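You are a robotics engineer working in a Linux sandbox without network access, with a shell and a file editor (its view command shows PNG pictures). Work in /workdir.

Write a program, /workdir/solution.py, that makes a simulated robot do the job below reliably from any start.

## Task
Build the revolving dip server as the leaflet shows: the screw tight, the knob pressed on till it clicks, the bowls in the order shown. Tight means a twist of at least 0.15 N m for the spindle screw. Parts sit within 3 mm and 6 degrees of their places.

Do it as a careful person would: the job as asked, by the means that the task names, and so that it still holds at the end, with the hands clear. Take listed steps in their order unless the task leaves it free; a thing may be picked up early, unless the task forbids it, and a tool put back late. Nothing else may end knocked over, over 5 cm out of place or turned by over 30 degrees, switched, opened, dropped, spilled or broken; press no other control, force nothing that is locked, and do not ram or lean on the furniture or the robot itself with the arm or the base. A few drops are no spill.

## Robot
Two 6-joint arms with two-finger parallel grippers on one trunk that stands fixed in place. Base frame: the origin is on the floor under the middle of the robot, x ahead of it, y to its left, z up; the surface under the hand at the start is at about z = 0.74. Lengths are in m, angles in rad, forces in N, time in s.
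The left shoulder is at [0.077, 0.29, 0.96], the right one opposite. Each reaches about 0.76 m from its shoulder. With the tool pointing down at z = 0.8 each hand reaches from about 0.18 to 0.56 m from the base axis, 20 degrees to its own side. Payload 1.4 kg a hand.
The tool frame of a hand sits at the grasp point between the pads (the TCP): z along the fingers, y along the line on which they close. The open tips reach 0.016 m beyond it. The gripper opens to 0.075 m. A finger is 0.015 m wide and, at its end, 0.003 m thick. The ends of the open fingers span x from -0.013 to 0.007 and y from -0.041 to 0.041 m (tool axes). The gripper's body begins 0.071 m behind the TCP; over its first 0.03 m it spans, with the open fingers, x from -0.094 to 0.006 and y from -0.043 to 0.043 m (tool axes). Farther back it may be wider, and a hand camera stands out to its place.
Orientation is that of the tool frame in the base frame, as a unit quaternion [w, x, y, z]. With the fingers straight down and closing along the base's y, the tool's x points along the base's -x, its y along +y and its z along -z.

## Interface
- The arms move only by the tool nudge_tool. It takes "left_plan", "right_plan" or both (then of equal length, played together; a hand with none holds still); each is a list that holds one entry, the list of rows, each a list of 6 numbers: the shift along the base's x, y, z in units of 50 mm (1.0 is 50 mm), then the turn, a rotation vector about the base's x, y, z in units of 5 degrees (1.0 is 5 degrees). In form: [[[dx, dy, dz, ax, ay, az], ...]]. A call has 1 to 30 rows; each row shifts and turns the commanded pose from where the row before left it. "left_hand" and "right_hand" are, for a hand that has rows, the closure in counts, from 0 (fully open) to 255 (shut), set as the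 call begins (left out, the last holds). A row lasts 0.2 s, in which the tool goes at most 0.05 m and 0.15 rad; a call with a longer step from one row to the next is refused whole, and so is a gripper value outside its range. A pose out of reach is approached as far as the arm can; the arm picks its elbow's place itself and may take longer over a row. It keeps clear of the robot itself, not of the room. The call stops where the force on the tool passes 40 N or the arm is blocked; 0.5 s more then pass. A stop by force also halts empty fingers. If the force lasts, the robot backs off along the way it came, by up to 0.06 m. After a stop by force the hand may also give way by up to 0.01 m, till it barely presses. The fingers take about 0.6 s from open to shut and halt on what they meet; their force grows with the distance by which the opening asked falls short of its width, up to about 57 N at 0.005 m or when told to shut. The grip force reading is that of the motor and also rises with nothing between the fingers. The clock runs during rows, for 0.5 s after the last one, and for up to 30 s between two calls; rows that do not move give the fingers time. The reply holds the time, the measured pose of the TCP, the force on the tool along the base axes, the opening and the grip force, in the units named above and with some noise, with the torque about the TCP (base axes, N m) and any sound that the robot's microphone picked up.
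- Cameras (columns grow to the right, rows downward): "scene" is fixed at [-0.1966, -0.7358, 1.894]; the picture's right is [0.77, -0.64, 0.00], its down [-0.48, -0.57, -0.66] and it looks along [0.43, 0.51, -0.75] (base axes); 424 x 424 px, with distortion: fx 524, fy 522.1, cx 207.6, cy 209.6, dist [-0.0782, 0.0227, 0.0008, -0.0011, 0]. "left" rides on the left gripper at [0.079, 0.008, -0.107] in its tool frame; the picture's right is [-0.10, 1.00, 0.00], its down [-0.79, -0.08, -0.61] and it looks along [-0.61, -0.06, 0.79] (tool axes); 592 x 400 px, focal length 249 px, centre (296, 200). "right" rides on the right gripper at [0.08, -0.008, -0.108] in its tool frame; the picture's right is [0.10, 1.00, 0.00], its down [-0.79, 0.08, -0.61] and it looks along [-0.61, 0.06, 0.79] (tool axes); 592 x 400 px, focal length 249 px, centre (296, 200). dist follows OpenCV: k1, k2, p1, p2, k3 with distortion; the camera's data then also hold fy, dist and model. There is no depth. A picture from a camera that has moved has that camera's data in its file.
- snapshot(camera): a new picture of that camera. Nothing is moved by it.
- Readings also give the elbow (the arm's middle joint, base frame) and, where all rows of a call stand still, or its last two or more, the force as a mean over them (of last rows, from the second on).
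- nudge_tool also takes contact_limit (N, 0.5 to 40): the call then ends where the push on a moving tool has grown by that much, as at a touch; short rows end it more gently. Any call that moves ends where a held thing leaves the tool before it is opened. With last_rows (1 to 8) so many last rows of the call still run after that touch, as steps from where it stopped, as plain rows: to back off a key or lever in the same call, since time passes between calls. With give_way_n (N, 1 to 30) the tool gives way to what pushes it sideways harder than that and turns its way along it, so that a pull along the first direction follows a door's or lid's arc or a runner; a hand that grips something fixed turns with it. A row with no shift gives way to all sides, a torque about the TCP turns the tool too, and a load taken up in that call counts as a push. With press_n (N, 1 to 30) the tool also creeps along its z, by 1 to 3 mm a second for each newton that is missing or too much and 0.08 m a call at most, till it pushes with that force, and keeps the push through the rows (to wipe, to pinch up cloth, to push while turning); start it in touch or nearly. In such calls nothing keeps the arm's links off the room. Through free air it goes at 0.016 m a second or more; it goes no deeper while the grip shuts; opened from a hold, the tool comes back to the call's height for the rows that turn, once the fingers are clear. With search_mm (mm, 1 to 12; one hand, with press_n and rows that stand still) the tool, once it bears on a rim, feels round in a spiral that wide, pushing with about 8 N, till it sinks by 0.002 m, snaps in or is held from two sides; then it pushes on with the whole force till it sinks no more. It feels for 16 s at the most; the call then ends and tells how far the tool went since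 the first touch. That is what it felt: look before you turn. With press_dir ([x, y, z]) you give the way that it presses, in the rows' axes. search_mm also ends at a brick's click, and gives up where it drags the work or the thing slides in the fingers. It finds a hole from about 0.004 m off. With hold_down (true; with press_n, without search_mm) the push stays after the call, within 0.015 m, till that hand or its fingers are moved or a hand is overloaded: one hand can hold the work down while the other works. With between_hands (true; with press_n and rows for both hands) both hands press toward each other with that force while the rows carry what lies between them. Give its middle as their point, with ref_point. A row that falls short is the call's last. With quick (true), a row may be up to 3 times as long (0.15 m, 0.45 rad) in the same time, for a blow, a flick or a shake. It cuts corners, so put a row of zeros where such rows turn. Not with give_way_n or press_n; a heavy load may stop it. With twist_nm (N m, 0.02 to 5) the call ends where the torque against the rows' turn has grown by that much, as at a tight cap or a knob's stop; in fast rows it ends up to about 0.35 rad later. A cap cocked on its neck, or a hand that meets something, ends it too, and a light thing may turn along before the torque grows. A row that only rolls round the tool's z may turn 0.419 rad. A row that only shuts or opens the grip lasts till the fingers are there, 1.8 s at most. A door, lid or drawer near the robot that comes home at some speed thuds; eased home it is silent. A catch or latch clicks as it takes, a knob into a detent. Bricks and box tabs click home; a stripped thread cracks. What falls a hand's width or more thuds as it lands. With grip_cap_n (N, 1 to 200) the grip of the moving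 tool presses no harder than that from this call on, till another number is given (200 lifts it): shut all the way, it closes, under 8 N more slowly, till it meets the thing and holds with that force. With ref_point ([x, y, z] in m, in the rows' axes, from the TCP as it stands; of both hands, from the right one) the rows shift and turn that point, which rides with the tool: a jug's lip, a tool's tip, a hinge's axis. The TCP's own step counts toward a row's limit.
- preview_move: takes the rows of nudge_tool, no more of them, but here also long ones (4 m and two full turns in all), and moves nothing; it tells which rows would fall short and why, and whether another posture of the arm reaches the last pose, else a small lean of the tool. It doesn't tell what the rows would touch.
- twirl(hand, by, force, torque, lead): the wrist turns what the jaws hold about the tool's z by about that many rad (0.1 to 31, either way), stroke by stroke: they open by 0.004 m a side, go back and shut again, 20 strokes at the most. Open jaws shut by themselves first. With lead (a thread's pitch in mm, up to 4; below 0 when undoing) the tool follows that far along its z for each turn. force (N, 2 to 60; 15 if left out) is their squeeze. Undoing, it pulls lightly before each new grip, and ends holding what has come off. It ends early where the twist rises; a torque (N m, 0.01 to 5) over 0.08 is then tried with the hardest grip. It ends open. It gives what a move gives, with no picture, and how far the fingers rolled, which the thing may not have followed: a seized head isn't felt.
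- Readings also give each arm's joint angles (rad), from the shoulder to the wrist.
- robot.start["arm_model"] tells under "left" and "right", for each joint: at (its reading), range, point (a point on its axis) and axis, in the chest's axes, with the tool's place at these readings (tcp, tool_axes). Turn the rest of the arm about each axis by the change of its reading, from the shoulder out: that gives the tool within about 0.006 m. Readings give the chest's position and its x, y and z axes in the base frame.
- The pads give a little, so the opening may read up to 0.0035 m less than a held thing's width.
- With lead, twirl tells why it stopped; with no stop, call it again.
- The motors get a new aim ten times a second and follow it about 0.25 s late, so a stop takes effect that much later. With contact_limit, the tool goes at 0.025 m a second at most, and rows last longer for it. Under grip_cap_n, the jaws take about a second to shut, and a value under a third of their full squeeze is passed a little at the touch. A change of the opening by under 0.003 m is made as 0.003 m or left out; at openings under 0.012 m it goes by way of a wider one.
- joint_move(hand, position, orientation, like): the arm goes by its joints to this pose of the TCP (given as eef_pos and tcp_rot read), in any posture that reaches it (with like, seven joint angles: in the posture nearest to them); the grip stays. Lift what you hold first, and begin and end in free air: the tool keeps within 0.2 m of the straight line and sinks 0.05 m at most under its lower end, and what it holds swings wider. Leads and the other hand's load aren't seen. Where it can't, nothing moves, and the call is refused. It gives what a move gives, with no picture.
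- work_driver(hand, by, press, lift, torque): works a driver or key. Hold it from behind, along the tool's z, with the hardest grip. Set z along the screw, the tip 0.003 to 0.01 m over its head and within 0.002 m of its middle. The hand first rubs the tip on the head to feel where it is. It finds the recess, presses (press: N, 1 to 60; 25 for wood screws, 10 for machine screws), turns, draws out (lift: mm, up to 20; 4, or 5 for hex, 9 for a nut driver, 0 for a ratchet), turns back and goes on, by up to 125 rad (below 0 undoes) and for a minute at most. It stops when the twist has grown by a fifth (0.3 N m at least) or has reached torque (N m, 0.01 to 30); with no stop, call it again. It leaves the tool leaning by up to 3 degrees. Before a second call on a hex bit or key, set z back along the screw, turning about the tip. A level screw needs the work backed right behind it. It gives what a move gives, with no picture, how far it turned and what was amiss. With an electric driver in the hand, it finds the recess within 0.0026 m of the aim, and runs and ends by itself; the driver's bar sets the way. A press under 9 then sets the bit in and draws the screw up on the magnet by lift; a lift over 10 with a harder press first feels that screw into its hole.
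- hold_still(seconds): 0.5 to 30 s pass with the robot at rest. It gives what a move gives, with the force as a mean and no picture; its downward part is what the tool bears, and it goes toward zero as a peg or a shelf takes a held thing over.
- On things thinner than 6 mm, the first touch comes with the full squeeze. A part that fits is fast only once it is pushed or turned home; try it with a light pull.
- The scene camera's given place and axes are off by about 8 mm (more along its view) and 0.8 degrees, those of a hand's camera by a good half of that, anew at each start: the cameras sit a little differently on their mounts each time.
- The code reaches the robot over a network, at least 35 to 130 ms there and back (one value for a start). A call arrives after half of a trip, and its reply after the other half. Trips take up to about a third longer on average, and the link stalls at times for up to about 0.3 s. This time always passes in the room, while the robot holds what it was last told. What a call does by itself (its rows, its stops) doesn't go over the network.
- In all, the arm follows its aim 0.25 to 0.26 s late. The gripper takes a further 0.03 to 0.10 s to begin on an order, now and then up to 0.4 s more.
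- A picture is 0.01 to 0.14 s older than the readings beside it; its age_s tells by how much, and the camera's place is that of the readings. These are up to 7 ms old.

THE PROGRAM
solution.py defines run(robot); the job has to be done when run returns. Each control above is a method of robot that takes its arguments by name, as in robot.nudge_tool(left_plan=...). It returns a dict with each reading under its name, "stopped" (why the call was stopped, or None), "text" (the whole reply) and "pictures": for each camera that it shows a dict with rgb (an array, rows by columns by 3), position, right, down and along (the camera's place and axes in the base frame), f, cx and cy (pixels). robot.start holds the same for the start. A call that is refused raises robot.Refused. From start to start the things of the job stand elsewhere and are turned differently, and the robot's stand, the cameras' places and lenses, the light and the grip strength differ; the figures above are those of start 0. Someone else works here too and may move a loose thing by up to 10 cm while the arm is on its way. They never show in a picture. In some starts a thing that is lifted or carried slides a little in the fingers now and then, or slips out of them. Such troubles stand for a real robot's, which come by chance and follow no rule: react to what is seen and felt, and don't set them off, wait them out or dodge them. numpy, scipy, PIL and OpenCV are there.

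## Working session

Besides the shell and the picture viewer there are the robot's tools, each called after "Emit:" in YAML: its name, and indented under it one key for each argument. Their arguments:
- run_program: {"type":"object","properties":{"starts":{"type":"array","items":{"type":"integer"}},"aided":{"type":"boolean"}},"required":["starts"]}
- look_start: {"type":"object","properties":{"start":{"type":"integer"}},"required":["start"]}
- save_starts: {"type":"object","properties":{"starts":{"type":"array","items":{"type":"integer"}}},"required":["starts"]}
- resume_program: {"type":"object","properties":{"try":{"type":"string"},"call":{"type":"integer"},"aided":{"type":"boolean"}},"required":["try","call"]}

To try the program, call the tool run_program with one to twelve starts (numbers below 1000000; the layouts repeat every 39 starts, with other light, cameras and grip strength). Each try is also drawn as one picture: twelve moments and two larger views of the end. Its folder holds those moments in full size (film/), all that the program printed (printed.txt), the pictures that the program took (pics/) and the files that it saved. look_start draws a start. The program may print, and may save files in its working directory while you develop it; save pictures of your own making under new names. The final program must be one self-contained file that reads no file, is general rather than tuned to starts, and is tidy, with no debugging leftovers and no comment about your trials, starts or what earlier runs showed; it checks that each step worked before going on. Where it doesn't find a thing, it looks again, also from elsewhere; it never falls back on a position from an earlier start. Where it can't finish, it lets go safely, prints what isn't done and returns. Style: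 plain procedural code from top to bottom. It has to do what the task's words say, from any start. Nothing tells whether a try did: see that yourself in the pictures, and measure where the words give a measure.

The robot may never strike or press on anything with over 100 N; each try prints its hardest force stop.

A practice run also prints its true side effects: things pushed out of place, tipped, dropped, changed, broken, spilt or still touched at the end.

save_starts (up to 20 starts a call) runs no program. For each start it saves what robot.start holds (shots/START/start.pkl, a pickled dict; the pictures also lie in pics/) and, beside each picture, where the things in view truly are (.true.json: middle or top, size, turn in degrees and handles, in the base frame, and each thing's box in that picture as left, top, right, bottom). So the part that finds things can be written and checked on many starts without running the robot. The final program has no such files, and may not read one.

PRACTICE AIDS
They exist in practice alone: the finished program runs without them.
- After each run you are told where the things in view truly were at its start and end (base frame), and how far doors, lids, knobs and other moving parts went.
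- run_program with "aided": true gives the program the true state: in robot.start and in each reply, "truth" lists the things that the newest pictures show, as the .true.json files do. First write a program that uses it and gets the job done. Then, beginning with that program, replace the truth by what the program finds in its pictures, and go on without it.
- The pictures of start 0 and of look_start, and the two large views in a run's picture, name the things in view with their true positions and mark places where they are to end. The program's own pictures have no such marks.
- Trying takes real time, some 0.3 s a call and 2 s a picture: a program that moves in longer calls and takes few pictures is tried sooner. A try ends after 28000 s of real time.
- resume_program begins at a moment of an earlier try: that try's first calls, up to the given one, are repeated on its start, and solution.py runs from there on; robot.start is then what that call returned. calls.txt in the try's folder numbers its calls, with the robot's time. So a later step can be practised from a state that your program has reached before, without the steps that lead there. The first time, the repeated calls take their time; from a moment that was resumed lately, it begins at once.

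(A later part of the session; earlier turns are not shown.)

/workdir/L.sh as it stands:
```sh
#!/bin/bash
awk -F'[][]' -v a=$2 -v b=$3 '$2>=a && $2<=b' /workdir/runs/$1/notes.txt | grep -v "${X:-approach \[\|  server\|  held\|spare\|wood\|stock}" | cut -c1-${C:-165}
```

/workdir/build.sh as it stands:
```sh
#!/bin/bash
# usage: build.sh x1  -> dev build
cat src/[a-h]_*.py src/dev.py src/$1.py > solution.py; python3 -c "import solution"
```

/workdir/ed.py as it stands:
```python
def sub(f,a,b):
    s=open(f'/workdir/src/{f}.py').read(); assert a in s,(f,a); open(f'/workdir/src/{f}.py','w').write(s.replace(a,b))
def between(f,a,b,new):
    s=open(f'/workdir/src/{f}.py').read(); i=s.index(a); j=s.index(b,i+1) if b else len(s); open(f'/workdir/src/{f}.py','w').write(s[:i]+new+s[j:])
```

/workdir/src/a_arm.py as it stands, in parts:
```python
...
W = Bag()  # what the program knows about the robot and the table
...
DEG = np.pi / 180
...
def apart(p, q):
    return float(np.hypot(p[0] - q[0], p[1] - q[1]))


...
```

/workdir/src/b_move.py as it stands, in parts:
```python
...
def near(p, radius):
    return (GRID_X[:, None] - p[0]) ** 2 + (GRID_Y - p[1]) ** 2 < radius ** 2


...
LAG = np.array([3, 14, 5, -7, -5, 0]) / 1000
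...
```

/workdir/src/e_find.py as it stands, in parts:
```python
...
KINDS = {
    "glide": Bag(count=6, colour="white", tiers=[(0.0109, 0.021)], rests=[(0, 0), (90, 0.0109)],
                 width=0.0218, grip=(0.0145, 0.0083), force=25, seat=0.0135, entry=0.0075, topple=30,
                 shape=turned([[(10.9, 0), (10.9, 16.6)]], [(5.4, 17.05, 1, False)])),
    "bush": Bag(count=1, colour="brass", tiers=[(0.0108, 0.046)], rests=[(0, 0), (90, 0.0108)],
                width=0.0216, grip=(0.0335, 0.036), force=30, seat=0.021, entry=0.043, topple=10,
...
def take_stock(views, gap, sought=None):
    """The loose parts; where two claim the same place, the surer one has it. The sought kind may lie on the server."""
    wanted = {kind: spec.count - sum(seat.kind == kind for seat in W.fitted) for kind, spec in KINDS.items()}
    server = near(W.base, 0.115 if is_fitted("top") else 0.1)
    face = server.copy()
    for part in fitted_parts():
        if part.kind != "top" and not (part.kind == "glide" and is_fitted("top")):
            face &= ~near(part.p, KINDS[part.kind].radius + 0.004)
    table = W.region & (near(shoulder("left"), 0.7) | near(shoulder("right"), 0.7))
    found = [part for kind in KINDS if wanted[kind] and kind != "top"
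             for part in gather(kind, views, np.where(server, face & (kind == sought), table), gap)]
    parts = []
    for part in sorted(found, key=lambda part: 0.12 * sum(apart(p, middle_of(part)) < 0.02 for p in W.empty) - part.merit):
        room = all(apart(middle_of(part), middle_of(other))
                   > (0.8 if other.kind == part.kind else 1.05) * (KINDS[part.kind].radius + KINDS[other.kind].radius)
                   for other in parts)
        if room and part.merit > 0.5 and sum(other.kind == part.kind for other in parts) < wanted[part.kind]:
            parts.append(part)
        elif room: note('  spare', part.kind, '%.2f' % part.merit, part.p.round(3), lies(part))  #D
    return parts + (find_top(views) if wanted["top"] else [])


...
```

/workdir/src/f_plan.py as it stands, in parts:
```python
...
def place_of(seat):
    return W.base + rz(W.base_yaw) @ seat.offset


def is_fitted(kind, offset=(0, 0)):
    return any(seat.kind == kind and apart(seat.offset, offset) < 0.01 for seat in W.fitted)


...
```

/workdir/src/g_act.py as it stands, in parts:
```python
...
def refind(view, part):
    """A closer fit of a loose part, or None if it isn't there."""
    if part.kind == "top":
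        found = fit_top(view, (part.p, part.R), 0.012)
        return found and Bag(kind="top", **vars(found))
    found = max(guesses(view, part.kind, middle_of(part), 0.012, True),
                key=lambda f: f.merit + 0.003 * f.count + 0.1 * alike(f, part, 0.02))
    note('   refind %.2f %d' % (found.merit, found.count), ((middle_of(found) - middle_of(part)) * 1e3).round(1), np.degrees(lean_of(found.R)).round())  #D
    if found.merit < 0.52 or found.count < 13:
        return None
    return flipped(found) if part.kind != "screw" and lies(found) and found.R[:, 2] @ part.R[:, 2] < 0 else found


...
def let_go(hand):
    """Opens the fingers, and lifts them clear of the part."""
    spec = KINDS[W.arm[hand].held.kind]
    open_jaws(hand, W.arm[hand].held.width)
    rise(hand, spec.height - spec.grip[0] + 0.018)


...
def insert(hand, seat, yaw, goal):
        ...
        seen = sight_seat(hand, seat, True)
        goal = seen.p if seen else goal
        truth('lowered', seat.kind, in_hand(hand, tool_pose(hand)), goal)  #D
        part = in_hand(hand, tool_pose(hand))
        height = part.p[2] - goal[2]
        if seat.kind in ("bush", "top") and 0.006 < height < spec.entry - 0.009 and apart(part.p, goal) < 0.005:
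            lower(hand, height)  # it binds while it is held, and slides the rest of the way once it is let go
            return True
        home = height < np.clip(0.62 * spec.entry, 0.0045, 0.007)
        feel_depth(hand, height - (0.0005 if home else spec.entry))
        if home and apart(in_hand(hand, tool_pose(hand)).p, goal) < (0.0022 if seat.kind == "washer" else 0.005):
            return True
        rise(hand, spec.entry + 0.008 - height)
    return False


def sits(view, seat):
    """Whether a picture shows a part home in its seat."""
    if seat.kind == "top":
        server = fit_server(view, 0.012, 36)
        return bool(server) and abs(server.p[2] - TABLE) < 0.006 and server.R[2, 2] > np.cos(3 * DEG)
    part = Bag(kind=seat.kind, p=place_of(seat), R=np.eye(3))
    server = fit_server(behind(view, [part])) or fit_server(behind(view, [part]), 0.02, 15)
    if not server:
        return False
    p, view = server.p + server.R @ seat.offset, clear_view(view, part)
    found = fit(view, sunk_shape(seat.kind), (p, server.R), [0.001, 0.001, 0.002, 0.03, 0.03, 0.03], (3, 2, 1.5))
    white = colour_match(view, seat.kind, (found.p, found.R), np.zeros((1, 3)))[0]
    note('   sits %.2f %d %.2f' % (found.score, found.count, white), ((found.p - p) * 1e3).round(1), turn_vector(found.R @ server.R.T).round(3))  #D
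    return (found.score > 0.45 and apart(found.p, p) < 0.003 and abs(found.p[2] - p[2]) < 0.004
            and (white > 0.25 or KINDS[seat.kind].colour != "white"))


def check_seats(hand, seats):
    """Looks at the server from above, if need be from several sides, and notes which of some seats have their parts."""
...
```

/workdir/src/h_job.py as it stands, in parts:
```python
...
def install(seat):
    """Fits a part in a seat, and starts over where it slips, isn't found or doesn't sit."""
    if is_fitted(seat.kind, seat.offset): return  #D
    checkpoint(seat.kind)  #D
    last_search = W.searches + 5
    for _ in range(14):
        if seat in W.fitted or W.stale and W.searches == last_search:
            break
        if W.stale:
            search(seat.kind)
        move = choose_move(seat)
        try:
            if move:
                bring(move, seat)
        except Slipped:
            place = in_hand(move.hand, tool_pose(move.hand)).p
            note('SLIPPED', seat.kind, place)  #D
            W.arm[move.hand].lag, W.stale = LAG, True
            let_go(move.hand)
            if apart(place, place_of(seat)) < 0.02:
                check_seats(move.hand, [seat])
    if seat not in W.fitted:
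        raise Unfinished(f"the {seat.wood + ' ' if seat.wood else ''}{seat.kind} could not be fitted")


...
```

```bash
cd /workdir && cat src/b_move.py
```

```text
# ---------------------------------------------------------------- maps of the table

CELL = 0.0025
GRID_X, GRID_Y = np.arange(0.1, 0.85, CELL), np.arange(-0.65, 0.72, CELL)


def cell(grid, points):
    """Values of a map of the table under points."""
    i = np.clip(((points[..., 0] - GRID_X[0]) / CELL + 0.5).astype(int), 0, len(GRID_X) - 1)
    j = np.clip(((points[..., 1] - GRID_Y[0]) / CELL + 0.5).astype(int), 0, len(GRID_Y) - 1)
    return grid[i, j]


def near(p, radius):
    return (GRID_X[:, None] - p[0]) ** 2 + (GRID_Y - p[1]) ** 2 < radius ** 2


def disc(radius, inner=-1.0):
    s = np.arange(-int(radius), int(radius) + 1)
    r = np.hypot(s[:, None], s)
    mask = ((r <= radius) & (r > inner)).astype(np.float32)
    return mask / mask.sum()


def average(values, kernel):
    return cv2.filter2D(values.astype(np.float32), -1, kernel, borderType=cv2.BORDER_CONSTANT)


def spread(grid, distance):
    """Each cell takes the highest value within a distance or, below zero, the lowest."""
    kernel = (disc(abs(distance) / CELL + 0.01) > 0).astype(np.uint8)
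    return (cv2.dilate if distance > 0 else cv2.erode)(grid.astype(np.float32), kernel)


def grown(mask, distance):
    return spread(mask, distance) > 0


def elbow_room(mask):
    """How far each cell of a mask is from the mask's edge."""
    return cv2.distanceTransform(np.pad(mask, 1).astype(np.uint8), cv2.DIST_L2, 5)[1:-1, 1:-1] * CELL


def circle(radius, z, count=36, x=0.0, y=0.0):
    a = (np.arange(count) + 0.5) * 2 * np.pi / count
    return np.c_[x + radius * np.cos(a), y + radius * np.sin(a), np.full(count, z)]


# ---------------------------------------------------------------- the hand's shape, in tool axes

CAMERA = np.array([0.079, 0, -0.107])
FINGER_EDGES = [[(-4.8, 0, 15.8), (-17, 0, 3), (-55, 0, -39.5)], [(-4.8, 2.6, 15.8), (-17, 4, 3), (-55, 4, -39.5)],
                [(0, 0, 15.8), (5.8, 0, 15.8), (5.8, 0, -60)],
                [(0, 2.6, 15.8), (5.8, 2.6, 15.8), (5.6, 7.5, -10.7), (5.5, 21.5, -43.5), (6, 30, -62)]]
FINGER_POINTS = np.vstack([np.linspace(a, b, 2 + int(norm(np.subtract(a, b)) / 8))
                           for edge in FINGER_EDGES for a, b in zip(edge, edge[1:])]) / 1000
BODY_POINTS = np.vstack(
    [[(x, y, -0.064) for x in np.linspace(-0.098, 0.012, 9) for y in np.linspace(-0.048, 0.048, 7)],
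     [(x, y, z) for x in (-0.098, 0.014) for y in np.linspace(-0.05, 0.05, 7) for z in (-0.08, -0.1, -0.12)]]
    + [circle(r, z, 10, x) for r, z, x in ((0.012, -0.085, 0.079), (0.026, -0.1, 0.079), (0.026, -0.12, 0.085),
                                           (0.018, -0.105, 0.045), (0.055, -0.14, -0.044), (0.05, -0.18, -0.044))])


@lru_cache(64)
def hand_points(width):
    finger = FINGER_POINTS + [0, width / 2, 0]
    return np.vstack([finger, finger * [1, -1, 1], BODY_POINTS])


# ---------------------------------------------------------------- motion

RUN_UP = np.array([0.022, 0.04, 0.04, -0.08, -0.025, 0])  # each joint comes from the side that a descent keeps
LAG = np.array([3, 14, 5, -7, -5, 0]) / 1000
STIFFNESS = np.array([80, 80, 80, 10, 10, 10])


def send(hand, rows, width=None, **options):
    """One nudge_tool call; rows are shifts in m and turns in rad. False if it ended early."""
    arm = W.arm[hand]
    options[hand + "_plan"] = [[[float(v) for v in np.r_[r[:3] / 0.05, r[3:] / (5 * DEG)]] for r in rows]]
    if width is not None:
        options[hand + "_hand"] = int(round(255 * (1 - np.clip(width / 0.075, 0, 1))))
    W.reply = W.robot.nudge_tool(**options)
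    text = W.reply["text"]
    if W.reply["stopped"] or "out of reach" in text:
        arm.command = read_pose(hand)
    else:
        for r in rows:
            arm.command = arm.command[0] + r[:3], turn(r[3:]) @ arm.command[1]
    W.heard += [line for line in text.splitlines() if line.startswith("heard")]
    if arm.held and (opening(hand) < 0.4 * arm.held.gripped or "left the tool" in text):
        raise Slipped(f"the {arm.held.kind} slipped from the fingers")
    return not (W.reply["stopped"] or "robot's body" in text or "leant on" in text)


def still(count):
    return [np.zeros(6)] * count


def rows_to(start, goal, pace):
    shift, spin = goal[0] - start[0], turn_vector(goal[1] @ start[1].T)
    count = int(max(1, np.ceil(norm(shift) / pace), np.ceil(norm(spin) / 0.125)))
    return [np.r_[shift, spin] / count] * count


def drive(hand, joints, pace=0.04, **options):
    """Commands the arm through sets of joint angles; False if it was stopped."""
    last, rows = W.arm[hand].command, []
    for q in joints:
        goal = forward(hand, np.clip(q, JOINT_LOW - 0.04, JOINT_HIGH + 0.03))
        rows += rows_to(last, goal, pace)
        last = goal
    return all(send(hand, rows[i:i + 30], **options) for i in range(0, len(rows), 30))


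def follow(hand, poses, pace=0.04, **options):
    """Moves the tool through true poses; False if it was stopped."""
    return drive(hand, [motor_angles(hand, p, R) + W.arm[hand].lag for p, R in poses], pace, **options)


def sink(hand, depth, pace=0.004):
    """Lowers the tool straight down; False if it was stopped."""
    count = int(np.clip(np.ceil(abs(depth) / pace), 1, 30))
    return send(hand, [np.r_[0, 0, -depth / count, 0, 0, 0]] * count)


def lower(hand, depth):
    """Lowers the tool in short stages till it has gone a depth or is held up."""
    start, stages = tool_pose(hand)[0][2], int(max(1, np.ceil(depth / 0.012)))
    for k in range(1, stages + 1):
        if not sink(hand, depth / stages) or start - tool_pose(hand)[0][2] < k * depth / stages - 0.006:
            break


def pulled_in(hand, p, R):
    """The place nearest to p, toward the shoulder or else away from it, that the tool reaches."""
    for back in np.r_[np.arange(0, 0.15, 0.004), -np.arange(0, 0.1, 0.004)]:
        q = p - back * heading(bearing(hand, p))
        if slack(hand, q, R) > -0.02:
            return q
    return p


def rise(hand, height):
    """Lifts the tool straight up till it has gained a height, as far as its reach allows."""
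    (p, R), aim = tool_pose(hand), 0.0
    for _ in range(3):
        short = p[2] + height - tool_pose(hand)[0][2]
        if short < 0.004:
            break
        follow(hand, [(pulled_in(hand, p + (aim + s * (short + 0.005)) * UP, R), R) for s in (0.5, 1)], 0.009)
        aim += short + 0.005


def back_off(hand):
    """After a stop, brings all joints back into their range in one step and draws up, and away from the body."""
    last, (p, R) = W.arm[hand].command, forward(hand, np.clip(read_angles(hand), JOINT_LOW, JOINT_HIGH))
    away = np.r_[0.012 * ("robot's body" in W.reply["text"]), 0, 0.005, 0, 0, 0]
    send(hand, [np.r_[p + 0.015 * UP - last[0], turn_vector(R @ last[1].T)]] + still(1) + [away] * 4, quick=True)


def arc(hand, start, goal, floor):
    """Poses on a way round the shoulder from one pose to another, no lower than floor."""
    ends = []
    for p, R in (start, goal):
        yaw, tilt = angles_of(R)
        side = bearing(hand, p)
        ends.append(np.array([side, apart(p, shoulder(hand)), max(p[2], floor), wrap(yaw - side), tilt]))
    change = ends[1] - ends[0]
    length = norm(change[:3] * [max(ends[0][1], ends[1][1]), 1, 1])
    poses = []
    for s in np.linspace(0, 1, int(max(length / 0.034, norm([change[0] + change[3], change[4]]) / 0.115)) + 2):
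        side, r, z, veer, tilt = ends[0] + s * change
        R = attitude(side + veer, tilt)
        poses.append((pulled_in(hand, at_height(shoulder(hand) + r * heading(side), z), R), R))
    return poses


def travel(hand, p, R):
    """Takes the tool to a pose, no higher than it must go to clear all things; False if its way is barred."""
    arm, other = W.arm[hand], "left" if hand == "right" else "right"
    if not W.arm[other].parked:
        park(other)
    arm.parked = False
    points = hand_points(opening(hand))
    if arm.held:
        points = np.vstack([points, arm.held.p + arm.held.hull @ arm.held.R.T])
    heights = spread(relief(), 0.02) + 0.02
    for _ in range(2):
        start, floor = tool_pose(hand), 0.0
        way = arc(hand, start, (p, R), floor)
        for place, axes in (pose for a, b in zip(way, way[1:]) for pose in (a, ((a[0] + b[0]) / 2, a[1]), b)):
            body = place + points @ axes.T
            floor = max(floor, place[2] + (cell(heights, body) - body[:, 2]).max())
        way = arc(hand, start, (p, R), floor)
        way = way[:1] * (1 + (floor > start[0][2] + 0.005)) + way[1:] + way[-1:] * int(floor > p[2] + 0.005)
        if follow(hand, way + [(pulled_in(hand, p, R), R)], 0.018 if arm.held else 0.04):
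            return True
        back_off(hand)
    return False


def park(hand):
    W.arm["left"].parked = W.arm["right"].parked = True
    if not any(travel(hand, np.array([x, 0.41 * SIDE[hand], 0.96]), attitude(0.2 * SIDE[hand], 5 * DEG)) for x in (0.28, 0.32)):
        raise Unfinished(f"the {hand} arm is blocked")
    W.arm[hand].parked = True


def approach(hand, p, R, within):
    """Comes to a pose from above, always the same way, and learns by how much the joints lag."""
    arm, q = W.arm[hand], motor_angles(hand, p, R)
    for gain in (0.9, 0.6, 0.6):
        if not drive(hand, [q + arm.lag - s * RUN_UP for s in (1, 1, 0.65, 0.3, 0, 0)]):
            return False
        lag = arm.lag + gain * (q - inverse(hand, *read_pose(hand))) * [1, 1, 1, 1, 1, 0]
        arm.lag = np.clip(lag, -0.07, 0.07)
        miss = tool_pose(hand)[0] - p
        note('   approach', (rz(bearing(hand, p)).T @ miss * 1e3).round(1))  #D
        if norm(miss * [1, 1, 0.35]) < within:
            break
    return True


def clicked():
    return any("snap" in sound or "click" in sound for sound in W.heard)


def press(hand, forces):
    """Pushes straight down with rising force till a click is heard, then eases off."""
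    rest, q = inverse(hand, *W.arm[hand].command), read_angles(hand)
    lever = np.array([forward(hand, q + dq)[0][2] - forward(hand, q)[0][2] for dq in 1e-4 * np.eye(6)]) / 1e-4
    for force in forces:
        if clicked() or not drive(hand, [rest - force * lever / STIFFNESS] * 2, 0.005):
            break
        st(hand, 'press %d' % force)  #D
    drive(hand, [rest] * 2, 0.01)
```

```bash
cd /workdir && cp -r src src_bak_c9 && python3 - <<'E'
from ed import *
sub('g_act',"if found.merit < 0.52 or found.count < 13:","if found.merit < 0.41 or found.count < 13:")
sub('g_act',"np.clip(0.62 * spec.entry, 0.0045, 0.007)","np.clip(0.76 * spec.entry, 0.0045, 0.0072)")
sub('g_act',"""    return (found.score > 0.45 and apart(found.p, p) < 0.003 and abs(found.p[2] - p[2]) < 0.004
            and (white > 0.25 or KINDS[seat.kind].colour != "white"))""","""    return (found.score > 0.45 and apart(found.p, p) < 0.003 and abs(found.p[2] - p[2]) < 0.004
            and found.R[:, 2] @ server.R[:, 2] > np.cos(4 * DEG) and (white > 0.25 or KINDS[seat.kind].colour != "white"))""")
sub('e_find',"""        if part.kind != "top" and not (part.kind == "glide" and is_fitted("top")):
            face &= ~near(part.p, KINDS[part.kind].radius + 0.004)""","""        if sought and part.kind != "top" and not (part.kind == "glide" and is_fitted("top")):
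            face &= ~near(part.p, KINDS[part.kind].radius + min(KINDS[sought].radius - 0.002, 0.009))""")
sub('h_job',"""            W.arm[move.hand].lag, W.stale = LAG, True
            let_go(move.hand)
            if apart(place, place_of(seat)) < 0.02:
                check_seats(move.hand, [seat])
""","""            W.arm[move.hand].lag = LAG
            let_go(move.hand)
            if apart(place, place_of(seat)) < 0.02:
                check_seats(move.hand, [seat])
            else:
                W.stale = True
""")
sub('h_job',"W.searches + 5","W.searches + 7")
sub('h_job',"for _ in range(14):","for _ in range(24):")
E
grep -n "sits" runs/02[3-6]*/notes.txt | python3 -c "
import sys,re,numpy as np
R=[]
for l in sys.stdin:
    v=[float(x) for x in re.findall(r'-?\d+\.?\d*',l.split('sits')[1])]
    if v[0]>.45: R.append((np.hypot(v[6],v[7]),l[:60]))
R.sort(reverse=True); print(len(R),R[:5])"; cat src/f_plan.py
```

```text
464 [(np.float64(0.09620810776644555), 'runs/026_start38/notes.txt:699:[1070]    sits 0.78 47 -0.06 '), (np.float64(0.0645600495662759), 'runs/025_start36/notes.txt:612:[912]    sits 0.49 71 1.00 [-'), (np.float64(0.0530754180388624), 'runs/026_start15/notes.txt:285:[371]    sits 0.73 51 0.89 [ '), (np.float64(0.04687216658103186), 'runs/026_start38/notes.txt:702:[1073]    sits 0.77 41 0.54 ['), (np.float64(0.03966106403010388), 'runs/025_start26/notes.txt:335:[620]    sits 0.97 65 1.00 [-')]


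# ---------------------------------------------------------------- the server and what stands in the way

def seat_for(kind, offset=(0, 0), wood=None):
    return Bag(kind=kind, wood=wood, offset=(offset[0], offset[1], KINDS[kind].seat))


def place_of(seat):
    return W.base + rz(W.base_yaw) @ seat.offset


def is_fitted(kind, offset=(0, 0)):
    return any(seat.kind == kind and apart(seat.offset, offset) < 0.01 for seat in W.fitted)


def fitted_parts():
    return [Bag(kind=seat.kind, p=place_of(seat), R=np.eye(3)) for seat in W.fitted]


def server_shape():
    """The edges that the server shows as far as it is built."""
    if is_fitted("top"):
        rings = [ring for ring in TOP.rings if not is_fitted("bowl", ring[:2]) and ring[2] > 0.015 * is_fitted("washer")]
        bodies = [[(r, z + seat.offset[2], *seat.offset[:2]) for r, z in KINDS[seat.kind].shape.bodies[0]]
                  for seat in W.fitted if seat.kind in ("knob", "bowl")]
        rings = [(x, y, radius, z + KINDS["top"].seat, sign, True) for x, y, radius, z, sign, _ in rings]
        return Bag(bodies=bodies, rings=rings, polarity=0, sunk=KINDS["top"].seat + TOP_FACE - 0.001)
    rings = [(*ring[:2], 0.0109, 0.0301, -1, False) if is_fitted("glide", ring[:2]) else ring for ring in BASE_POCKETS.rings]
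    rings.append((0, 0, 0.00705, 0.0668, 1, False) if is_fitted("bush") else BASE.rings[-1])
    return Bag(bodies=BASE.bodies, rings=rings, polarity=1)


def in_hand(hand, tool):
    """The part that a hand holds, as it stands at a pose of the tool."""
    held = W.arm[hand].held
    return Bag(kind=held.kind, p=tool[0] + tool[1] @ held.p, R=tool[1] @ held.R)


def behind(view, parts):
    """The view with all that some parts cover left out."""
    cover = np.zeros_like(view.hidden)
    for part in parts:
        uv = project(view, part.p + KINDS[part.kind].hull @ part.R.T)
        cv2.fillConvexPoly(cover, cv2.convexHull(np.round(np.clip(uv, -2000, 2000)).astype(np.int32)), 1)
    return Bag(**{**vars(view), "hidden": view.hidden | cv2.dilate(cover, np.ones((5, 5), np.uint8))})


def clear_view(view, part):
    """The view without the knob and the bowls that stand between the camera and a part."""
    return behind(view, [other for other in fitted_parts() if other.kind in ("knob", "bowl")
                         and apart(other.p, view.eye[0]) < apart(part.p, view.eye[0]) - 0.01])


def fit_server(view, span=0.008, swing=6):
    """Full pose of the server as this picture has it, or None; the search goes over a span and a swing in degrees."""
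    shape, place = server_shape(), W.base
    view = behind(view, [in_hand(view.hand, view.grip)] if W.arm[view.hand].held else [])
    if span > 0.01:
        rim = Bag(bodies=[], rings=shape.rings[:1], polarity=0) if is_fitted("top") else BASE_RIM
        shifts = lattice(span, 0.002 if span < 0.05 else 0.003)
        place = place + shifts[edge_match(view, rim, (place, np.eye(3)), shifts).argmax()]
    shifts, swings = lattice(0.008, 0.0016), np.arange(-swing, swing + 1, 1.5)
    match = np.array([edge_match(view, shape, (place, rz(W.base_yaw + a * DEG)), shifts) - 0.012 * abs(a) / swing
                      for a in swings]) - 1.5 * np.linalg.norm(shifts, axis=1)
    i, j = np.unravel_index(match.argmax(), match.shape)
    found = fit(view, shape, (place + shifts[j], rz(W.base_yaw + swings[i] * DEG)), [0.003, 0.003, 0.003, 0.012, 0.012, 0.03])
    note('   server %.2f %d' % (found.score, found.count), ((found.p - W.base) * 1e3).round(1), turn_vector(found.R @ rz(-W.base_yaw)).round(3), (found.spread[:3] * 1e3).round(1))  #D
    if found.score < 0.5 or found.count < (40 if span < 0.01 else 70):
        return None
    W.base, W.base_yaw = at_height(found.p, TABLE), W.base_yaw + turn_vector(found.R @ rz(-W.base_yaw))[2]
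    return found


def support():
    """Map of the heights at which a loose part can rest."""
    radius, face = (0.115, KINDS["top"].seat + TOP_FACE) if is_fitted("top") else (0.1, BASE_FACE)
    return np.where(near(W.base, radius), TABLE + face, W.ground)


def relief_of(part):
    """Map of a part's heights."""
    spec = KINDS[part.kind]
    if lies(part):
        cells = sum(near(part.p + s * part.R[:, 2], spec.radius) for s in np.linspace(0.004, spec.height - 0.004, 5))
        return (cells > 0) * (middle_of(part)[2] + spec.radius)
    return np.max([near(part.p, radius) * (part.p[2] + height) for radius, height in spec.tiers], 0)


def relief(without=None):
    """Map of the heights of all solid things; what is not known counts as tall."""
    if W.ground is None:
        return np.full((len(GRID_X), len(GRID_Y)), 0.85)
    unknown = ~grown(W.region, 0.02) & (GRID_X[:, None] > W.middle[0] + 0.16)
    heights = np.maximum(np.maximum(support(), 0.847 * (W.key | unknown)), near(W.base, 0.007) * (TABLE + SPINDLE_TOP))
    heights[:, abs(GRID_Y - W.middle[1]) > 0.585] = 0.885  # furniture beside the table
    for part in fitted_parts() + W.loose:
        if part is not without:
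            heights = np.maximum(heights, relief_of(part))
    return heights


# ---------------------------------------------------------------- choosing hand and attitude

TILT_STEP = 5 * DEG
TILTS, YAWS = np.arange(-7, 14) * TILT_STEP, np.arange(24) * 15 * DEG
PLAY = 0.014  # how much wider than a part the jaws open


def pad(R):
    """The point between the fingertips, in tool axes, that meets a part's axis; the lowest corner is 5.5 mm under it."""
    up = R[2]
    x, corner = 0.0005 - 0.004 * up[0], 0.0058 if up[0] < 0 else -0.0048
    return np.array([x, 0, 0.0158]) + up * (0.0055 - (x - corner) * up[0])


def weigh_obstacles(without=None):
    """Readies the maps against which attitudes are judged, each with the cost of reaching into it."""
    solid = relief(without)
    rough = np.maximum(solid, 0.76 * (W.clutter & ~(near(middle_of(without), 0.02) if without else False)))
    solid = solid - 0.004 * (solid < MAT + 0.001)  # a fingertip may come to rest on a board's edge
    W.obstacles = [(spread(solid, 0.0025), np.inf), (spread(rough, 0.0025), 15), (spread(rough, 0.0075), 5),
                   (spread(rough, 0.0125), 1.5)]
    W.costs = {}


def stance_cost(hand, point, width, yaw, tilt):
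    """How awkward it is to have the fingertips at a point in this attitude."""
    veer, R = wrap(yaw - bearing(hand, point)), attitude(yaw, tilt)
    if abs(veer) > 106 * DEG:
        return np.inf
    p = point - R @ pad(R)
    points = hand_points(width + PLAY)
    body = p + points @ R.T - 0.006 * (points[:, 2:] < -0.05) * UP
    crowding = sum(cost for heights, cost in W.obstacles if (cell(heights, body) > body[:, 2]).any())
    room = min(slack(hand, p, R), slack(hand, p + 0.035 * UP, R)) if crowding < np.inf else -1
    if room < 0 or body[:, 0].min() < 0.09:
        return np.inf
    sight = np.linspace(p + R @ CAMERA + 0.02 * UP, point + 0.005 * UP, 16)[:-2]
    failures = sum(side == hand and apart(place, point) < 0.02 and (axes * R).sum() > 2.85 for side, place, axes in W.barred)
    stretch = max(0, 1.25 - true_angles(hand, p + 0.02 * UP, R)[2])
    return ((tilt / (20 * DEG)) ** 2 + (veer / (70 * DEG)) ** 2 + (stretch / 0.2) ** 2 + (max(0, 0.12 - room) / 0.05) ** 2
            + (max(0, 0.18 - body[:, 0].min()) / 0.013) ** 2 + crowding + 20 * failures
            + 14 * (cell(W.obstacles[0][0], sight) > sight[:, 2]).any())


def stances(hand, point, width, yaws=YAWS):
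    """For each of the tilts, the least cost of a stance at a point and the yaw that has it."""
    keys = [(hand, tuple(point.round(4)), width, round(yaw / DEG) % 360) for yaw in yaws]
    for key, yaw in zip(keys, yaws):
        if key not in W.costs:
            W.costs[key] = [stance_cost(hand, point, width, yaw, tilt) for tilt in TILTS]
    table = np.array([W.costs[key] for key in keys])
    return table.min(0), np.asarray(yaws)[table.argmin(0)]


def flipped(part):
    """A glide or bush with its ends exchanged."""
    length = KINDS[part.kind].shape.bodies[0][-1][1]
    return Bag(**{**vars(part), "p": part.p + part.R[:, 2] * length, "R": part.R @ rx(np.pi)})


def grasps(part):
    """The ways to take a part: where along its axis, with what gap and yaws, and the steps of tilt that set it upright.

    A lying part can also be taken by its two ends, askew so that the jaws turn it, or by the screw's shank,
    but only to lay it down elsewhere. The same goes for a glide as long as it isn't known which end has the ball.
    """
    spec = KINDS[part.kind]
    usual = dict(part=part, width=spec.width, spare=0.0, skew=0.0, lift=0.0, ends=False, steps=None, cost=0)
    if not lies(part):
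        return [Bag(**{**usual, "along": spec.grip[0], "yaws": YAWS, "steps": 0})]
    ways, toward = [], lean_of(part.R)[1]
    for yaw in (toward, toward + np.pi):
        ways.append(dict(along=spec.height / 2, yaws=[yaw + np.pi / 2], width=spec.height, lift=0.001, ends=True, cost=8))
        for skew in np.array([-40, -20, 0, 20, 40]) * DEG:
            askew = dict(yaws=[yaw + skew], skew=skew, spare=0.016 * skew ** 2)
            ways += [dict(askew, along=spec.grip[1], cost=3 + 16 * skew ** 2)] * bool(skew)
            ways += [dict(askew, along=0.009, width=0.0069, lift=0.002, cost=10 + 24 * skew ** 2)] * (part.kind == "screw")
    for end in [part] + [flipped(part)] * (part.kind == "bush"):
        lean, toward = lean_of(end.R)
        known = part.kind != "glide" or part.ball_seen
        ways += [dict(part=end, along=spec.grip[1], yaws=[toward + yaw], steps=sign * round(lean / TILT_STEP) if known else None)
                 for yaw, sign in ((0, 1), (np.pi, -1))]
    return [Bag(**{**usual, **way}) for way in ways]


def grasp_point(part, grasp):
    return part.p + part.R[:, 2] * grasp.along + grasp.lift * UP


def free_spots(part):
    """Bare places near the server with room to put a part down."""
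    spec = KINDS[part.kind]
    free = W.bare & (relief(part) < W.ground + 0.001) & (spread(W.ground, 0.003) == spread(W.ground, -0.003))
    room = elbow_room(free) - max(spec.radius, 0.8 * spec.height * lies(part))
    reach = np.min([abs(np.hypot(GRID_X[:, None] - shoulder(hand)[0], GRID_Y - shoulder(hand)[1]) - 0.38) for hand in SIDE], 0)
    worth = 1 + np.minimum(room, 0.04) - 0.1 * np.hypot(GRID_X[:, None] - W.base[0], GRID_Y - W.base[1])
    worth *= (room > 0.012) & (reach < 0.15) & (GRID_X[:, None] > 0.26)
    return [at_height(spot, cell(W.ground, spot)) for spot in peaks(worth, 0, 0.06)]


def plan(part, seat, spots=(), relay=True):
    """The first move of the cheapest way from a part to its seat, straight or by way of a spot; with no seat, to a spot."""
    spec, best, goals = KINDS[part.kind], Bag(cost=np.inf), []
    for spot in spots:
        if spec.topple >= 0:
            goal = Bag(kind=part.kind, p=spot, R=np.eye(3))
            goals.append((goal, 6 + plan(goal, seat).cost if seat else 0))
        for yaw in YAWS if relay and lies(part) else []:
            R = rz(yaw) @ ry(spec.rests[1][0] * DEG)
            goal = Bag(kind=part.kind, p=at_height(spot - spec.grip[1] * R[:, 2], spot[2] + spec.rests[1][1]), R=R, ball_seen=True)
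            goals.append((goal, 6 + min(plan(goal, seat, [spot], False).cost, 90)))
    for hand, grasp in ((hand, grasp) for hand in SIDE for grasp in grasps(part) if grasp.steps is not None or relay and spots):
        costs, yaws = stances(hand, grasp_point(grasp.part, grasp), grasp.width + grasp.spare, grasp.yaws)
        if not np.isfinite(costs).any():
            continue
        options = []
        if seat and grasp.steps is not None:
            put_costs, put_yaws = stances(hand, place_of(seat) + grasp.along * UP, grasp.width)
            unseen = (TILTS > 42 * DEG) * (part.kind == "bush")  # from so low the camera misses the base
            options.append((None, 0, grasp.steps, (put_costs + 40 * unseen, put_yaws)))
        for goal, onward in goals:
            if lies(goal):
                yaw = grasp.yaws[0] - grasp.skew + lean_of(goal.R)[1] - lean_of(grasp.part.R)[1]
                options.append((goal, onward + grasp.cost, 0, stances(hand, grasp_point(goal, grasp), grasp.width, [yaw])))
            elif grasp.steps is not None:
                options += [(goal, onward + 8 * (5 * short / max(spec.topple, 1)) ** 2, grasp.steps - short * np.sign(grasp.steps),
                             stances(hand, grasp_point(goal, grasp), grasp.width))
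                            for short in range(1 + spec.topple // 5 * lies(part))]
        for goal, extra, steps, (put_costs, put_yaws) in options:
            total = extra + costs + np.r_[costs + np.inf, put_costs, costs + np.inf][len(TILTS) + steps:][:len(TILTS)]
            i = total.argmin()
            if total[i] < best.cost:
                best = Bag(cost=total[i], hand=hand, grasp=grasp, take=attitude(yaws[i], TILTS[i]), goal=goal,
                           put=attitude(put_yaws[i + steps], TILTS[i + steps]))
    return best


def best_move(parts, seat):
    """Chooses among parts that would do for a seat, and how to move the chosen one; None if there is no way."""
    moves = []
    for by_spots in (False, True):
        for part in parts if min([move.cost for move in moves] + [np.inf]) > 17 else []:
            weigh_obstacles(part)
            moves.append(Bag(loose=part, **vars(plan(part, seat, free_spots(part) if by_spots else ()))))
    best = min(moves, key=lambda move: move.cost)
    return best if best.cost < np.inf else None


def clearing_move(part, seat, cost):
    """A move that takes a knob or a bowl from beside a part, if the part then costs much less than now; else None."""
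    everything = W.loose
    neighbours = sorted((other for other in W.loose if other is not part and other.kind in ("knob", "bowl")
                         and apart(other.p, part.p) < 0.12), key=lambda other: apart(other.p, part.p))
    for neighbour in neighbours:
        forget(neighbour)
        move = best_move([part], seat)
        if move and move.cost < cost - 15:
            W.loose = everything
            weigh_obstacles(neighbour)
            move = plan(neighbour, None, [spot for spot in free_spots(neighbour) if apart(spot, part.p) > 0.14])
            return Bag(loose=neighbour, **vars(move)) if move.cost < 25 else None
    W.loose = everything
    return None
```

```bash
cd /workdir && python3 - <<'E'
from ed import *
sub('g_act',"np.cos(4 * DEG) and (white","np.cos(5 * DEG) and (white")
E
./build.sh xf
```

```text
(no output)
```

Emit:
run_program:
  starts: [78,80,82,83,84]
  aided: true

```text
start 78: the program ran to its end; ended at 1212 s after 809 calls; force stops 0; side effects: none; picture: runs/027_start78/film.png
truly, at the start (base frame, m): server base middle [0.364, 0.056, 0.772], turned 4.0 degrees; ball glide middle [0.228, 0.426, 0.759], turned 77.0 degrees; ball glide middle [0.268, 0.425, 0.759], turned -164.0 degrees; ball glide middle [0.246, 0.36, 0.759], turned -26.0 degrees; ball glide middle [0.377, 0.235, 0.759], turned -50.0 degrees; ball glide middle [0.331, 0.236, 0.759], turned 145.0 degrees; ball glide middle [0.522, 0.255, 0.759], turned 159.0 degrees; spindle bush middle [0.231, -0.152, 0.772], turned -57.0 degrees; server top middle [0.444, 0.44, 0.765], turned 163.0 degrees; stepped washer middle [0.255, -0.21, 0.759], turned -90.0 degrees; walnut dip bowl middle [0.415, -0.298, 0.764], turned 118.0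 degrees; cherry dip bowl middle [0.536, -0.359, 0.764], turned 16.0 degrees; purpleheart dip bowl middle [0.505, -0.155, 0.764], turned -90.0 degrees; oak dip bowl middle [0.423, -0.115, 0.764], turned -136.0 degrees; padauk dip bowl middle [0.505, -0.245, 0.764], turned -90.0 degrees; spindle screw middle [0.329, -0.225, 0.754], turned -161.0 degrees
truly, at the end (base frame, m): server base middle [0.364, 0.056, 0.772], turned 4.0 degrees; server top middle [0.365, 0.057, 0.791], turned 100.0 degrees; stepped washer middle [0.364, 0.057, 0.81], turned -130.0 degrees; walnut dip bowl middle [0.443, 0.072, 0.796], turned 74.0 degrees; cherry dip bowl middle [0.375, 0.136, 0.796], turned 92.0 degrees; purpleheart dip bowl middle [0.292, 0.091, 0.796], turned -45.0 degrees; oak dip bowl middle [0.31, -0.001, 0.796], turned -121.0 degrees; padauk dip bowl middle [0.403, -0.013, 0.796], turned -45.0 degrees; spindle screw middle [0.364, 0.056, 0.809], turned 31.0 degrees; dome knob middle [0.365, 0.057, 0.815], turned -18.0 degrees; blue tee hex key middle [0.332, -0.29, 0.797], turned -90.0 degrees; first server parts board middle [0.379, 0.344, 0.744], turned -93.0 degrees; second server parts board middle [0.38, -0.24, 0.764], turned -90.0 degrees; finishing pyramid middle [0.469, 0.757, 0.9], turned 90.0 degrees
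The dip server is built.

start 80: the program ran to its end; ended at 1739 s after 1183 calls; force stops 0; side effects: none; picture: runs/027_start80/film.png
truly, at the start (base frame, m): server base middle [0.535, 0.047, 0.772], turned 87.0 degrees; ball glide middle [0.359, 0.47, 0.759], turned -55.0 degrees; ball glide middle [0.328, 0.372, 0.759], turned 96.0 degrees; ball glide middle [0.401, 0.389, 0.759], turned 6.0 degrees; ball glide middle [0.356, 0.282, 0.759], turned -82.0 degrees; ball glide middle [0.394, 0.284, 0.759], turned 28.0 degrees; ball glide middle [0.419, 0.23, 0.759], turned -82.0 degrees; spindle bush middle [0.328, -0.346, 0.772], turned 176.0 degrees; server top middle [0.57, 0.342, 0.765], turned 95.0 degrees; stepped washer middle [0.355, -0.21, 0.759], turned -90.0 degrees; walnut dip bowl middle [0.52, -0.245, 0.764], turned -90.0 degrees; cherry dip bowl middle [0.616, -0.363, 0.764], turned -79.0 degrees; purpleheart dip bowl middle [0.599, -0.137, 0.764], turned -54.0 degrees; oak dip bowl middle [0.52, -0.335, 0.764], turned -90.0 degrees; padauk dip bowl middle [0.605, -0.245, 0.764], turned -90.0 degrees; spindle screw middle [0.458, -0.19, 0.754], turned -165.0 degrees
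truly, at the end (base frame, m): server base middle [0.416, 0.046, 0.772], turned 124.0 degrees; server top middle [0.417, 0.046, 0.791], turned 59.0 degrees; walnut dip bowl middle [0.477, 0.099, 0.796], turned -15.0 degrees; cherry dip bowl middle [0.386, 0.12, 0.796], turned -46.0 degrees; purpleheart dip bowl middle [0.338, 0.039, 0.796], turned -26.0 degrees; oak dip bowl middle [0.399, -0.031, 0.796], turned -62.0 degrees; padauk dip bowl middle [0.486, 0.006, 0.796], turned -60.0 degrees; dome knob middle [0.417, 0.046, 0.814], turned 145.0 degrees; blue tee hex key middle [0.432, -0.29, 0.797], turned -90.0 degrees; first server parts board middle [0.484, 0.359, 0.744], turned -82.0 degrees; second server parts board middle [0.48, -0.24, 0.764], turned -90.0 degrees
The dip server is built.

start 82: the program ran to its end; ended at 1485 s after 1010 calls; force stops 0; side effects: none; picture: runs/027_start82/film.png
truly, at the start (base frame, m): server base middle [0.536, 0.111, 0.772], turned -162.0 degrees; ball glide middle [0.377, 0.485, 0.759], turned -14.0 degrees; ball glide middle [0.363, 0.416, 0.759], turned -105.0 degrees; ball glide middle [0.491, 0.342, 0.759], turned 106.0 degrees; ball glide middle [0.543, 0.313, 0.759], turned 66.0 degrees; ball glide middle [0.416, 0.331, 0.759], turned 92.0 degrees; ball glide middle [0.634, 0.298, 0.759], turned -109.0 degrees; spindle bush middle [0.379, -0.051, 0.772], turned 100.0 degrees; server top middle [0.536, 0.499, 0.765], turned 89.0 degrees; stepped washer middle [0.355, -0.16, 0.759], turned -90.0 degrees; walnut dip bowl middle [0.506, -0.194, 0.764], turned -172.0 degrees; cherry dip bowl middle [0.63, -0.328, 0.764], turned 141.0 degrees; purpleheart dip bowl middle [0.554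, -0.093, 0.764], turned -157.0 degrees; oak dip bowl middle [0.542, -0.297, 0.764], turned -42.0 degrees; padauk dip bowl middle [0.605, -0.195, 0.764], turned -90.0 degrees; spindle screw middle [0.39, -0.237, 0.754], turned -114.0 degrees
truly, at the end (base frame, m): server base middle [0.402, 0.078, 0.772], turned -154.0 degrees; server top middle [0.402, 0.078, 0.791], turned 27.0 degrees; walnut dip bowl middle [0.414, 0.157, 0.796], turned -64.0 degrees; cherry dip bowl middle [0.331, 0.115, 0.796], turned -155.0 degrees; purpleheart dip bowl middle [0.346, 0.022, 0.796], turned -142.0 degrees; oak dip bowl middle [0.439, 0.007, 0.796], turned -13.0 degrees; padauk dip bowl middle [0.481, 0.091, 0.796], turned -74.0 degrees; dome knob middle [0.402, 0.078, 0.814], turned -122.0 degrees; blue tee hex key middle [0.432, -0.24, 0.797], turned -90.0 degrees; first server parts board middle [0.511, 0.402, 0.744], turned -89.0 degrees; second server parts board middle [0.48, -0.19, 0.764], turned -90.0 degrees
The dip server is built.

start 83: the program ran to its end; ended at 832 s after 607 calls; force stops 0; side effects: none; picture: runs/027_start83/film.png
truly, at the start (base frame, m): server base middle [0.516, 0.113, 0.772], turned -26.0 degrees; ball glide middle [0.493, 0.32, 0.759], turned -5.0 degrees; ball glide middle [0.626, 0.359, 0.759], turned 165.0 degrees; ball glide middle [0.397, 0.334, 0.759], turned -65.0 degrees; ball glide middle [0.542, 0.333, 0.759], turned 69.0 degrees; ball glide middle [0.457, 0.325, 0.759], turned -88.0 degrees; ball glide middle [0.471, 0.276, 0.759], turned 170.0 degrees; spindle bush middle [0.349, -0.276, 0.772], turned 76.0 degrees; server top middle [0.482, 0.478, 0.765], turned 90.0 degrees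; stepped washer middle [0.365, -0.162, 0.759], turned -88.0 degrees; walnut dip bowl middle [0.426, -0.115, 0.764], turned 178.0 degrees; cherry dip bowl middle [0.626, -0.262, 0.764], turned 95.0 degrees; purpleheart dip bowl middle [0.543, -0.298, 0.764], turned 177.0 degrees; oak dip bowl middle [0.461, -0.319, 0.764], turned -88.0 degrees; padauk dip bowl middle [0.585, -0.189, 0.764], turned 91.0 degrees; spindle screw middle [0.37, -0.124, 0.754], turned -178.0 degrees
truly, at the end (base frame, m): server base middle [0.405, 0.058, 0.772], turned -23.0 degrees; server top middle [0.405, 0.058, 0.791], turned 42.0 degrees; stepped washer middle [0.405, 0.058, 0.81], turned -97.0 degrees; walnut dip bowl middle [0.426, -0.115, 0.764], turned 178.0 degrees; cherry dip bowl middle [0.626, -0.262, 0.764], turned 95.0 degrees; purpleheart dip bowl middle [0.543, -0.298, 0.764], turned 177.0 degrees; oak dip bowl middle [0.461, -0.319, 0.764], turned -88.0 degrees; padauk dip bowl middle [0.585, -0.189, 0.764], turned 91.0 degrees; spindle screw middle [0.378, 0.089, 0.792], turned -168.0 degrees; dome knob middle [0.528, -0.097, 0.77], turned -88.0 degrees; blue tee hex key middle [0.445, -0.239, 0.797], turned -88.0 degrees; first server parts board middle [0.48, 0.4, 0.744], turned -90.0 degrees; second server parts board middle [0.491, -0.187, 0.764], turned -88.0 degrees
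Not done: the screw did not come tight

start 84: the program ran to its end; ended at 1287 s after 842 calls; force stops 0; side effects: none; picture: runs/027_start84/film.png
truly, at the start (base frame, m): server base middle [0.409, 0.156, 0.772], turned -17.0 degrees; ball glide middle [0.239, 0.563, 0.759], turned -89.0 degrees; ball glide middle [0.241, 0.505, 0.759], turned -89.0 degrees; ball glide middle [0.242, 0.448, 0.759], turned -89.0 degrees; ball glide middle [0.429, 0.351, 0.759], turned -27.0 degrees; ball glide middle [0.269, 0.375, 0.759], turned -80.0 degrees; ball glide middle [0.534, 0.358, 0.759], turned -153.0 degrees; spindle bush middle [0.235, -0.158, 0.772], turned 15.0 degrees; server top middle [0.451, 0.537, 0.765], turned -69.0 degrees; stepped washer middle [0.255, -0.11, 0.759], turned -90.0 degrees; walnut dip bowl middle [0.42, -0.145, 0.764], turned -90.0 degrees; cherry dip bowl middle [0.505, -0.235, 0.764], turned -90.0 degrees; purpleheart dip bowl middle [0.414, -0.256, 0.764], turned 132.0 degrees; oak dip bowl middle [0.222, -0.27, 0.764], turned -179.0 degrees; padauk dip bowl middle [0.5, -0.131, 0.764], turned -171.0 degrees; spindle screw middle [0.31, -0.074, 0.754], turned -107.0 degrees
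truly, at the end (base frame, m): server base middle [0.338, 0.101, 0.772], turned 2.0 degrees; server top middle [0.338, 0.101, 0.791], turned -130.0 degrees; walnut dip bowl middle [0.368, 0.176, 0.796], turned -135.0 degrees; cherry dip bowl middle [0.277, 0.152, 0.796], turned -17.0 degrees; purpleheart dip bowl middle [0.271, 0.058, 0.796], turned 177.0 degrees; oak dip bowl middle [0.358, 0.024, 0.796], turned -147.0 degrees; padauk dip bowl middle [0.418, 0.097, 0.796], turned -171.0 degrees; dome knob middle [0.338, 0.101, 0.814], turned 83.0 degrees; first server parts board middle [0.38, 0.451, 0.744], turned -89.0 degrees; blue tee hex key middle [0.332, -0.19, 0.797], turned -90.0 degrees; second server parts board middle [0.38, -0.14, 0.764], turned -90.0 degrees
The dip server is built.
```

```bash
cd /workdir; grep -n "=====" runs/027_start83/notes.txt | tail -4; X="approach" ./L.sh 027_start83 500 607 | cut -c1-170 | tail -75
```

```text
272:[346] ===== 8 top t=478 mem 376 cpu 85
294:[384] ===== 9 washer t=536 mem 376 cpu 85
350:[441] ===== 10 screw t=605 mem 376 cpu 87
442:[551] ===== 11 tighten t=753 mem 376 cpu 96
[502]    held 0.77 23 [ 0.6 -0.   0.3] [-0.029 -0.041 -0.001] [0.8 0.6 0.3]
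[502]    server 0.78 242 [ 0.  -0.   0.4] [ 0.     0.001 -0.001] [0.1 0.1 0.1]
[502]    hover screw err [5.5 0.7 0.6] tilt 27 3 z [0.817, 0.848] believed [-0.2 -0.2 16.2] true [-0.8  0.3 15.6]
[505]    held 0.74 20 [ 1.  -1.1 -0. ] [-0.012 -0.024  0.   ] [0.8 0.6 0.4]
[505]    server 0.82 250 [-0.3 -0.   0.3] [0.    0.001 0.   ] [0.1 0.1 0.1]
[505]    hover screw err [ 5.7  0.6 -0.3] tilt 29 3 z [0.818, 0.849] believed [ 1.1 -1.1 17.4] true [ 0.  -0.6 17.7]
[509]    held 0.80 24 [0.7 0.4 0.1] [-0.009 -0.029 -0.   ] [0.8 0.6 0.4]
[509]    server 0.81 248 [0.1 0.1 0.5] [-0.     0.001  0.   ] [0.1 0.1 0.1]
[509]    hover screw err [ 5.6  0.1 -0.4] tilt 31 2 z [0.817, 0.848] believed [-0.2  1.2 16.1] true [-1.   2.4 16.5]
[511]    lowered left [409.5  60.7 836.9] F [-0.4, -0.4, 3.2] w 0.0119 gf 21.3000
[513]    held 0.00 0 [ 1.4 -1.1  0. ] [0. 0. 0.] [1.1 1.1 2.5]
[513]    server 0.82 254 [-0.2  0.1  0.1] [0.002 0.001 0.001] [0.1 0.1 0. ]
[513]    lowered screw err [6.1 0.2 0.2] tilt 30 4 z [0.805, 0.836] believed [ 5.8 -2.8  4.1] true [ 4.3 -1.7  4. ]
[518]    held 0.66 19 [ 1.  -1.   0.2] [ 0.002 -0.015 -0.001] [0.9 0.6 0.3]
[518]    server 0.86 263 [ 0.1 -0.   0.3] [ 0.     0.001 -0.001] [0.1 0.1 0.1]
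[518]    hover screw err [ 9.2 -2.  -1.3] tilt 33 1 z [0.819, 0.85] believed [ 2.5 -1.6 17.5] true [-2.   1.7 18.7]
[522]    held 0.64 18 [-0.1 -0.4 -0.3] [-0.004 -0.011 -0.001] [0.9 0.6 0.3]
[522]    server 0.86 265 [ 0.2 -0.3  0.1] [-0.  0. -0.] [0.1 0.1 0.1]
[522]    hover screw err [ 9.5 -2.1 -1.2] tilt 34 1 z [0.818, 0.849] believed [ 0.5 -1.5 16.8] true [-4.1  1.7 17.9]
[524]    lowered left [409.5  59.3 837.2] F [0.2, -1.4, 2.3] w 0.0119 gf 21.9000
[526]    held 0.00 0 [1.  0.3 0. ] [0. 0. 0.] [1.1 1.1 2.5]
[526]    server 0.82 249 [-0.6  0.1  0.1] [ 0.001  0.002 -0.001] [0.1 0.1 0.1]
[526]    lowered screw err [ 9.7 -2.7 -1.4] tilt 35 3 z [0.805, 0.836] believed [ 8.6 -6.5  3.5] true [ 3.2 -2.5  4.9]
[533]    held 0.63 17 [0.4 0.1 0.2] [-0.008 -0.005 -0.002] [0.8 0.6 0.3]
[533]    server 0.85 273 [0.4 0.1 0.1] [0.001 0.001 0.001] [0.1 0.1 0.1]
[533]    hover screw err [11.4 -3.3 -1.7] tilt 37 2 z [0.82, 0.851] believed [-1.5  1.1 17.2] true [-8.2  5.7 18.9]
[535]    lowered left [399.3  68.1 836.5] F [-1.1, 1.6, 3.5] w 0.0119 gf 22.4000
[537]    held 0.64 7 [ 0.5 -0.2  0.6] [-0.003 -0.     0.   ] [1.  0.8 0.3]
[537]    server 0.84 274 [ 0.3 -0.2  0. ] [0.001 0.    0.   ] [0.1 0.1 0. ]
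[537]    lowered screw err [12.5 -3.4 -3.1] tilt 43 2 z [0.805, 0.836] believed [-0.6  2.2  1.8] true [-8.1  6.7  5. ]
[542]    server 0.86 269 [-0.1  0.3  0.8] [ 0. -0.  0.] [0.1 0.1 0.1]
[542]    sits 0.20 5 0.07 [-0.2  0.1 -1.3] [ 0.001 -0.003 -0.   ]
[542]    released screw err [ 32.6 -28.   25.5] tilt 79 2 z [0.782, 0.803]
[545]    server 0.92 324 [-1.2 -0.2 -1.1] [-0.003  0.001 -0.001] [0.1 0.1 0.1]
[545]    sits 0.26 5 0.32 [ 0.7 -0.3  1.1] [0.004 0.012 0.001]
[545]    server 0.90 325 [ 0.   0.  -1.1] [-0.002  0.001 -0.   ] [0.1 0.1 0.1]
[548]    server 0.93 306 [ 0.4  0.8 -0.3] [-0.003 -0.001  0.001] [0.1 0.1 0.1]
[548]    sits 0.29 6 0.30 [0.7 0.2 1.4] [-0.003  0.014  0.   ]
[551]    server 0.89 297 [-1.9 -2.8 -0. ] [-0.001 -0.    -0.006] [0.1 0.1 0.1]
[551]    sits 0.57 12 0.34 [-0.7  0.   0.8] [ 0.002 -0.011  0.   ]
[551] ===== 11 tighten t=753 mem 376 cpu 96
[556]    server 0.87 289 [ 1.6  3.4 -0.4] [-0.     0.001  0.007] [0.1 0.1 0.1]
[561] MISSED HEAD 0.0000 [-0.0011  0.0012 -0.0021]
[568]    server 0.85 282 [-0.1 -0.2 -0.4] [-0.001  0.002 -0.   ] [0.1 0.1 0.1]
[571] MISSED HEAD 0.0000 [-0.0009  0.0011 -0.0012]
[578]    server 0.84 276 [ 0.  -0.2 -0.6] [-0.001  0.002 -0.001] [0.1 0.1 0.1]
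[583] MISSED HEAD 0.0004 [ 0.0003  0.0011 -0.0011]
[590]    server 0.85 281 [ 0.1  0.1 -0.7] [-0.001  0.003  0.001] [0.1 0.1 0.1]
[593] MISSED HEAD 0.0000 [-0.0009  0.0007 -0.0009]
[600]    server 0.87 289 [-0.   0.1 -0.8] [-0.001  0.003  0.   ] [0.1 0.1 0.1]
[603] MISSED HEAD 0.0000 [-0.0009  0.0016 -0.0022]
[607] real time 881.0886 mem 376 cpu 96
```

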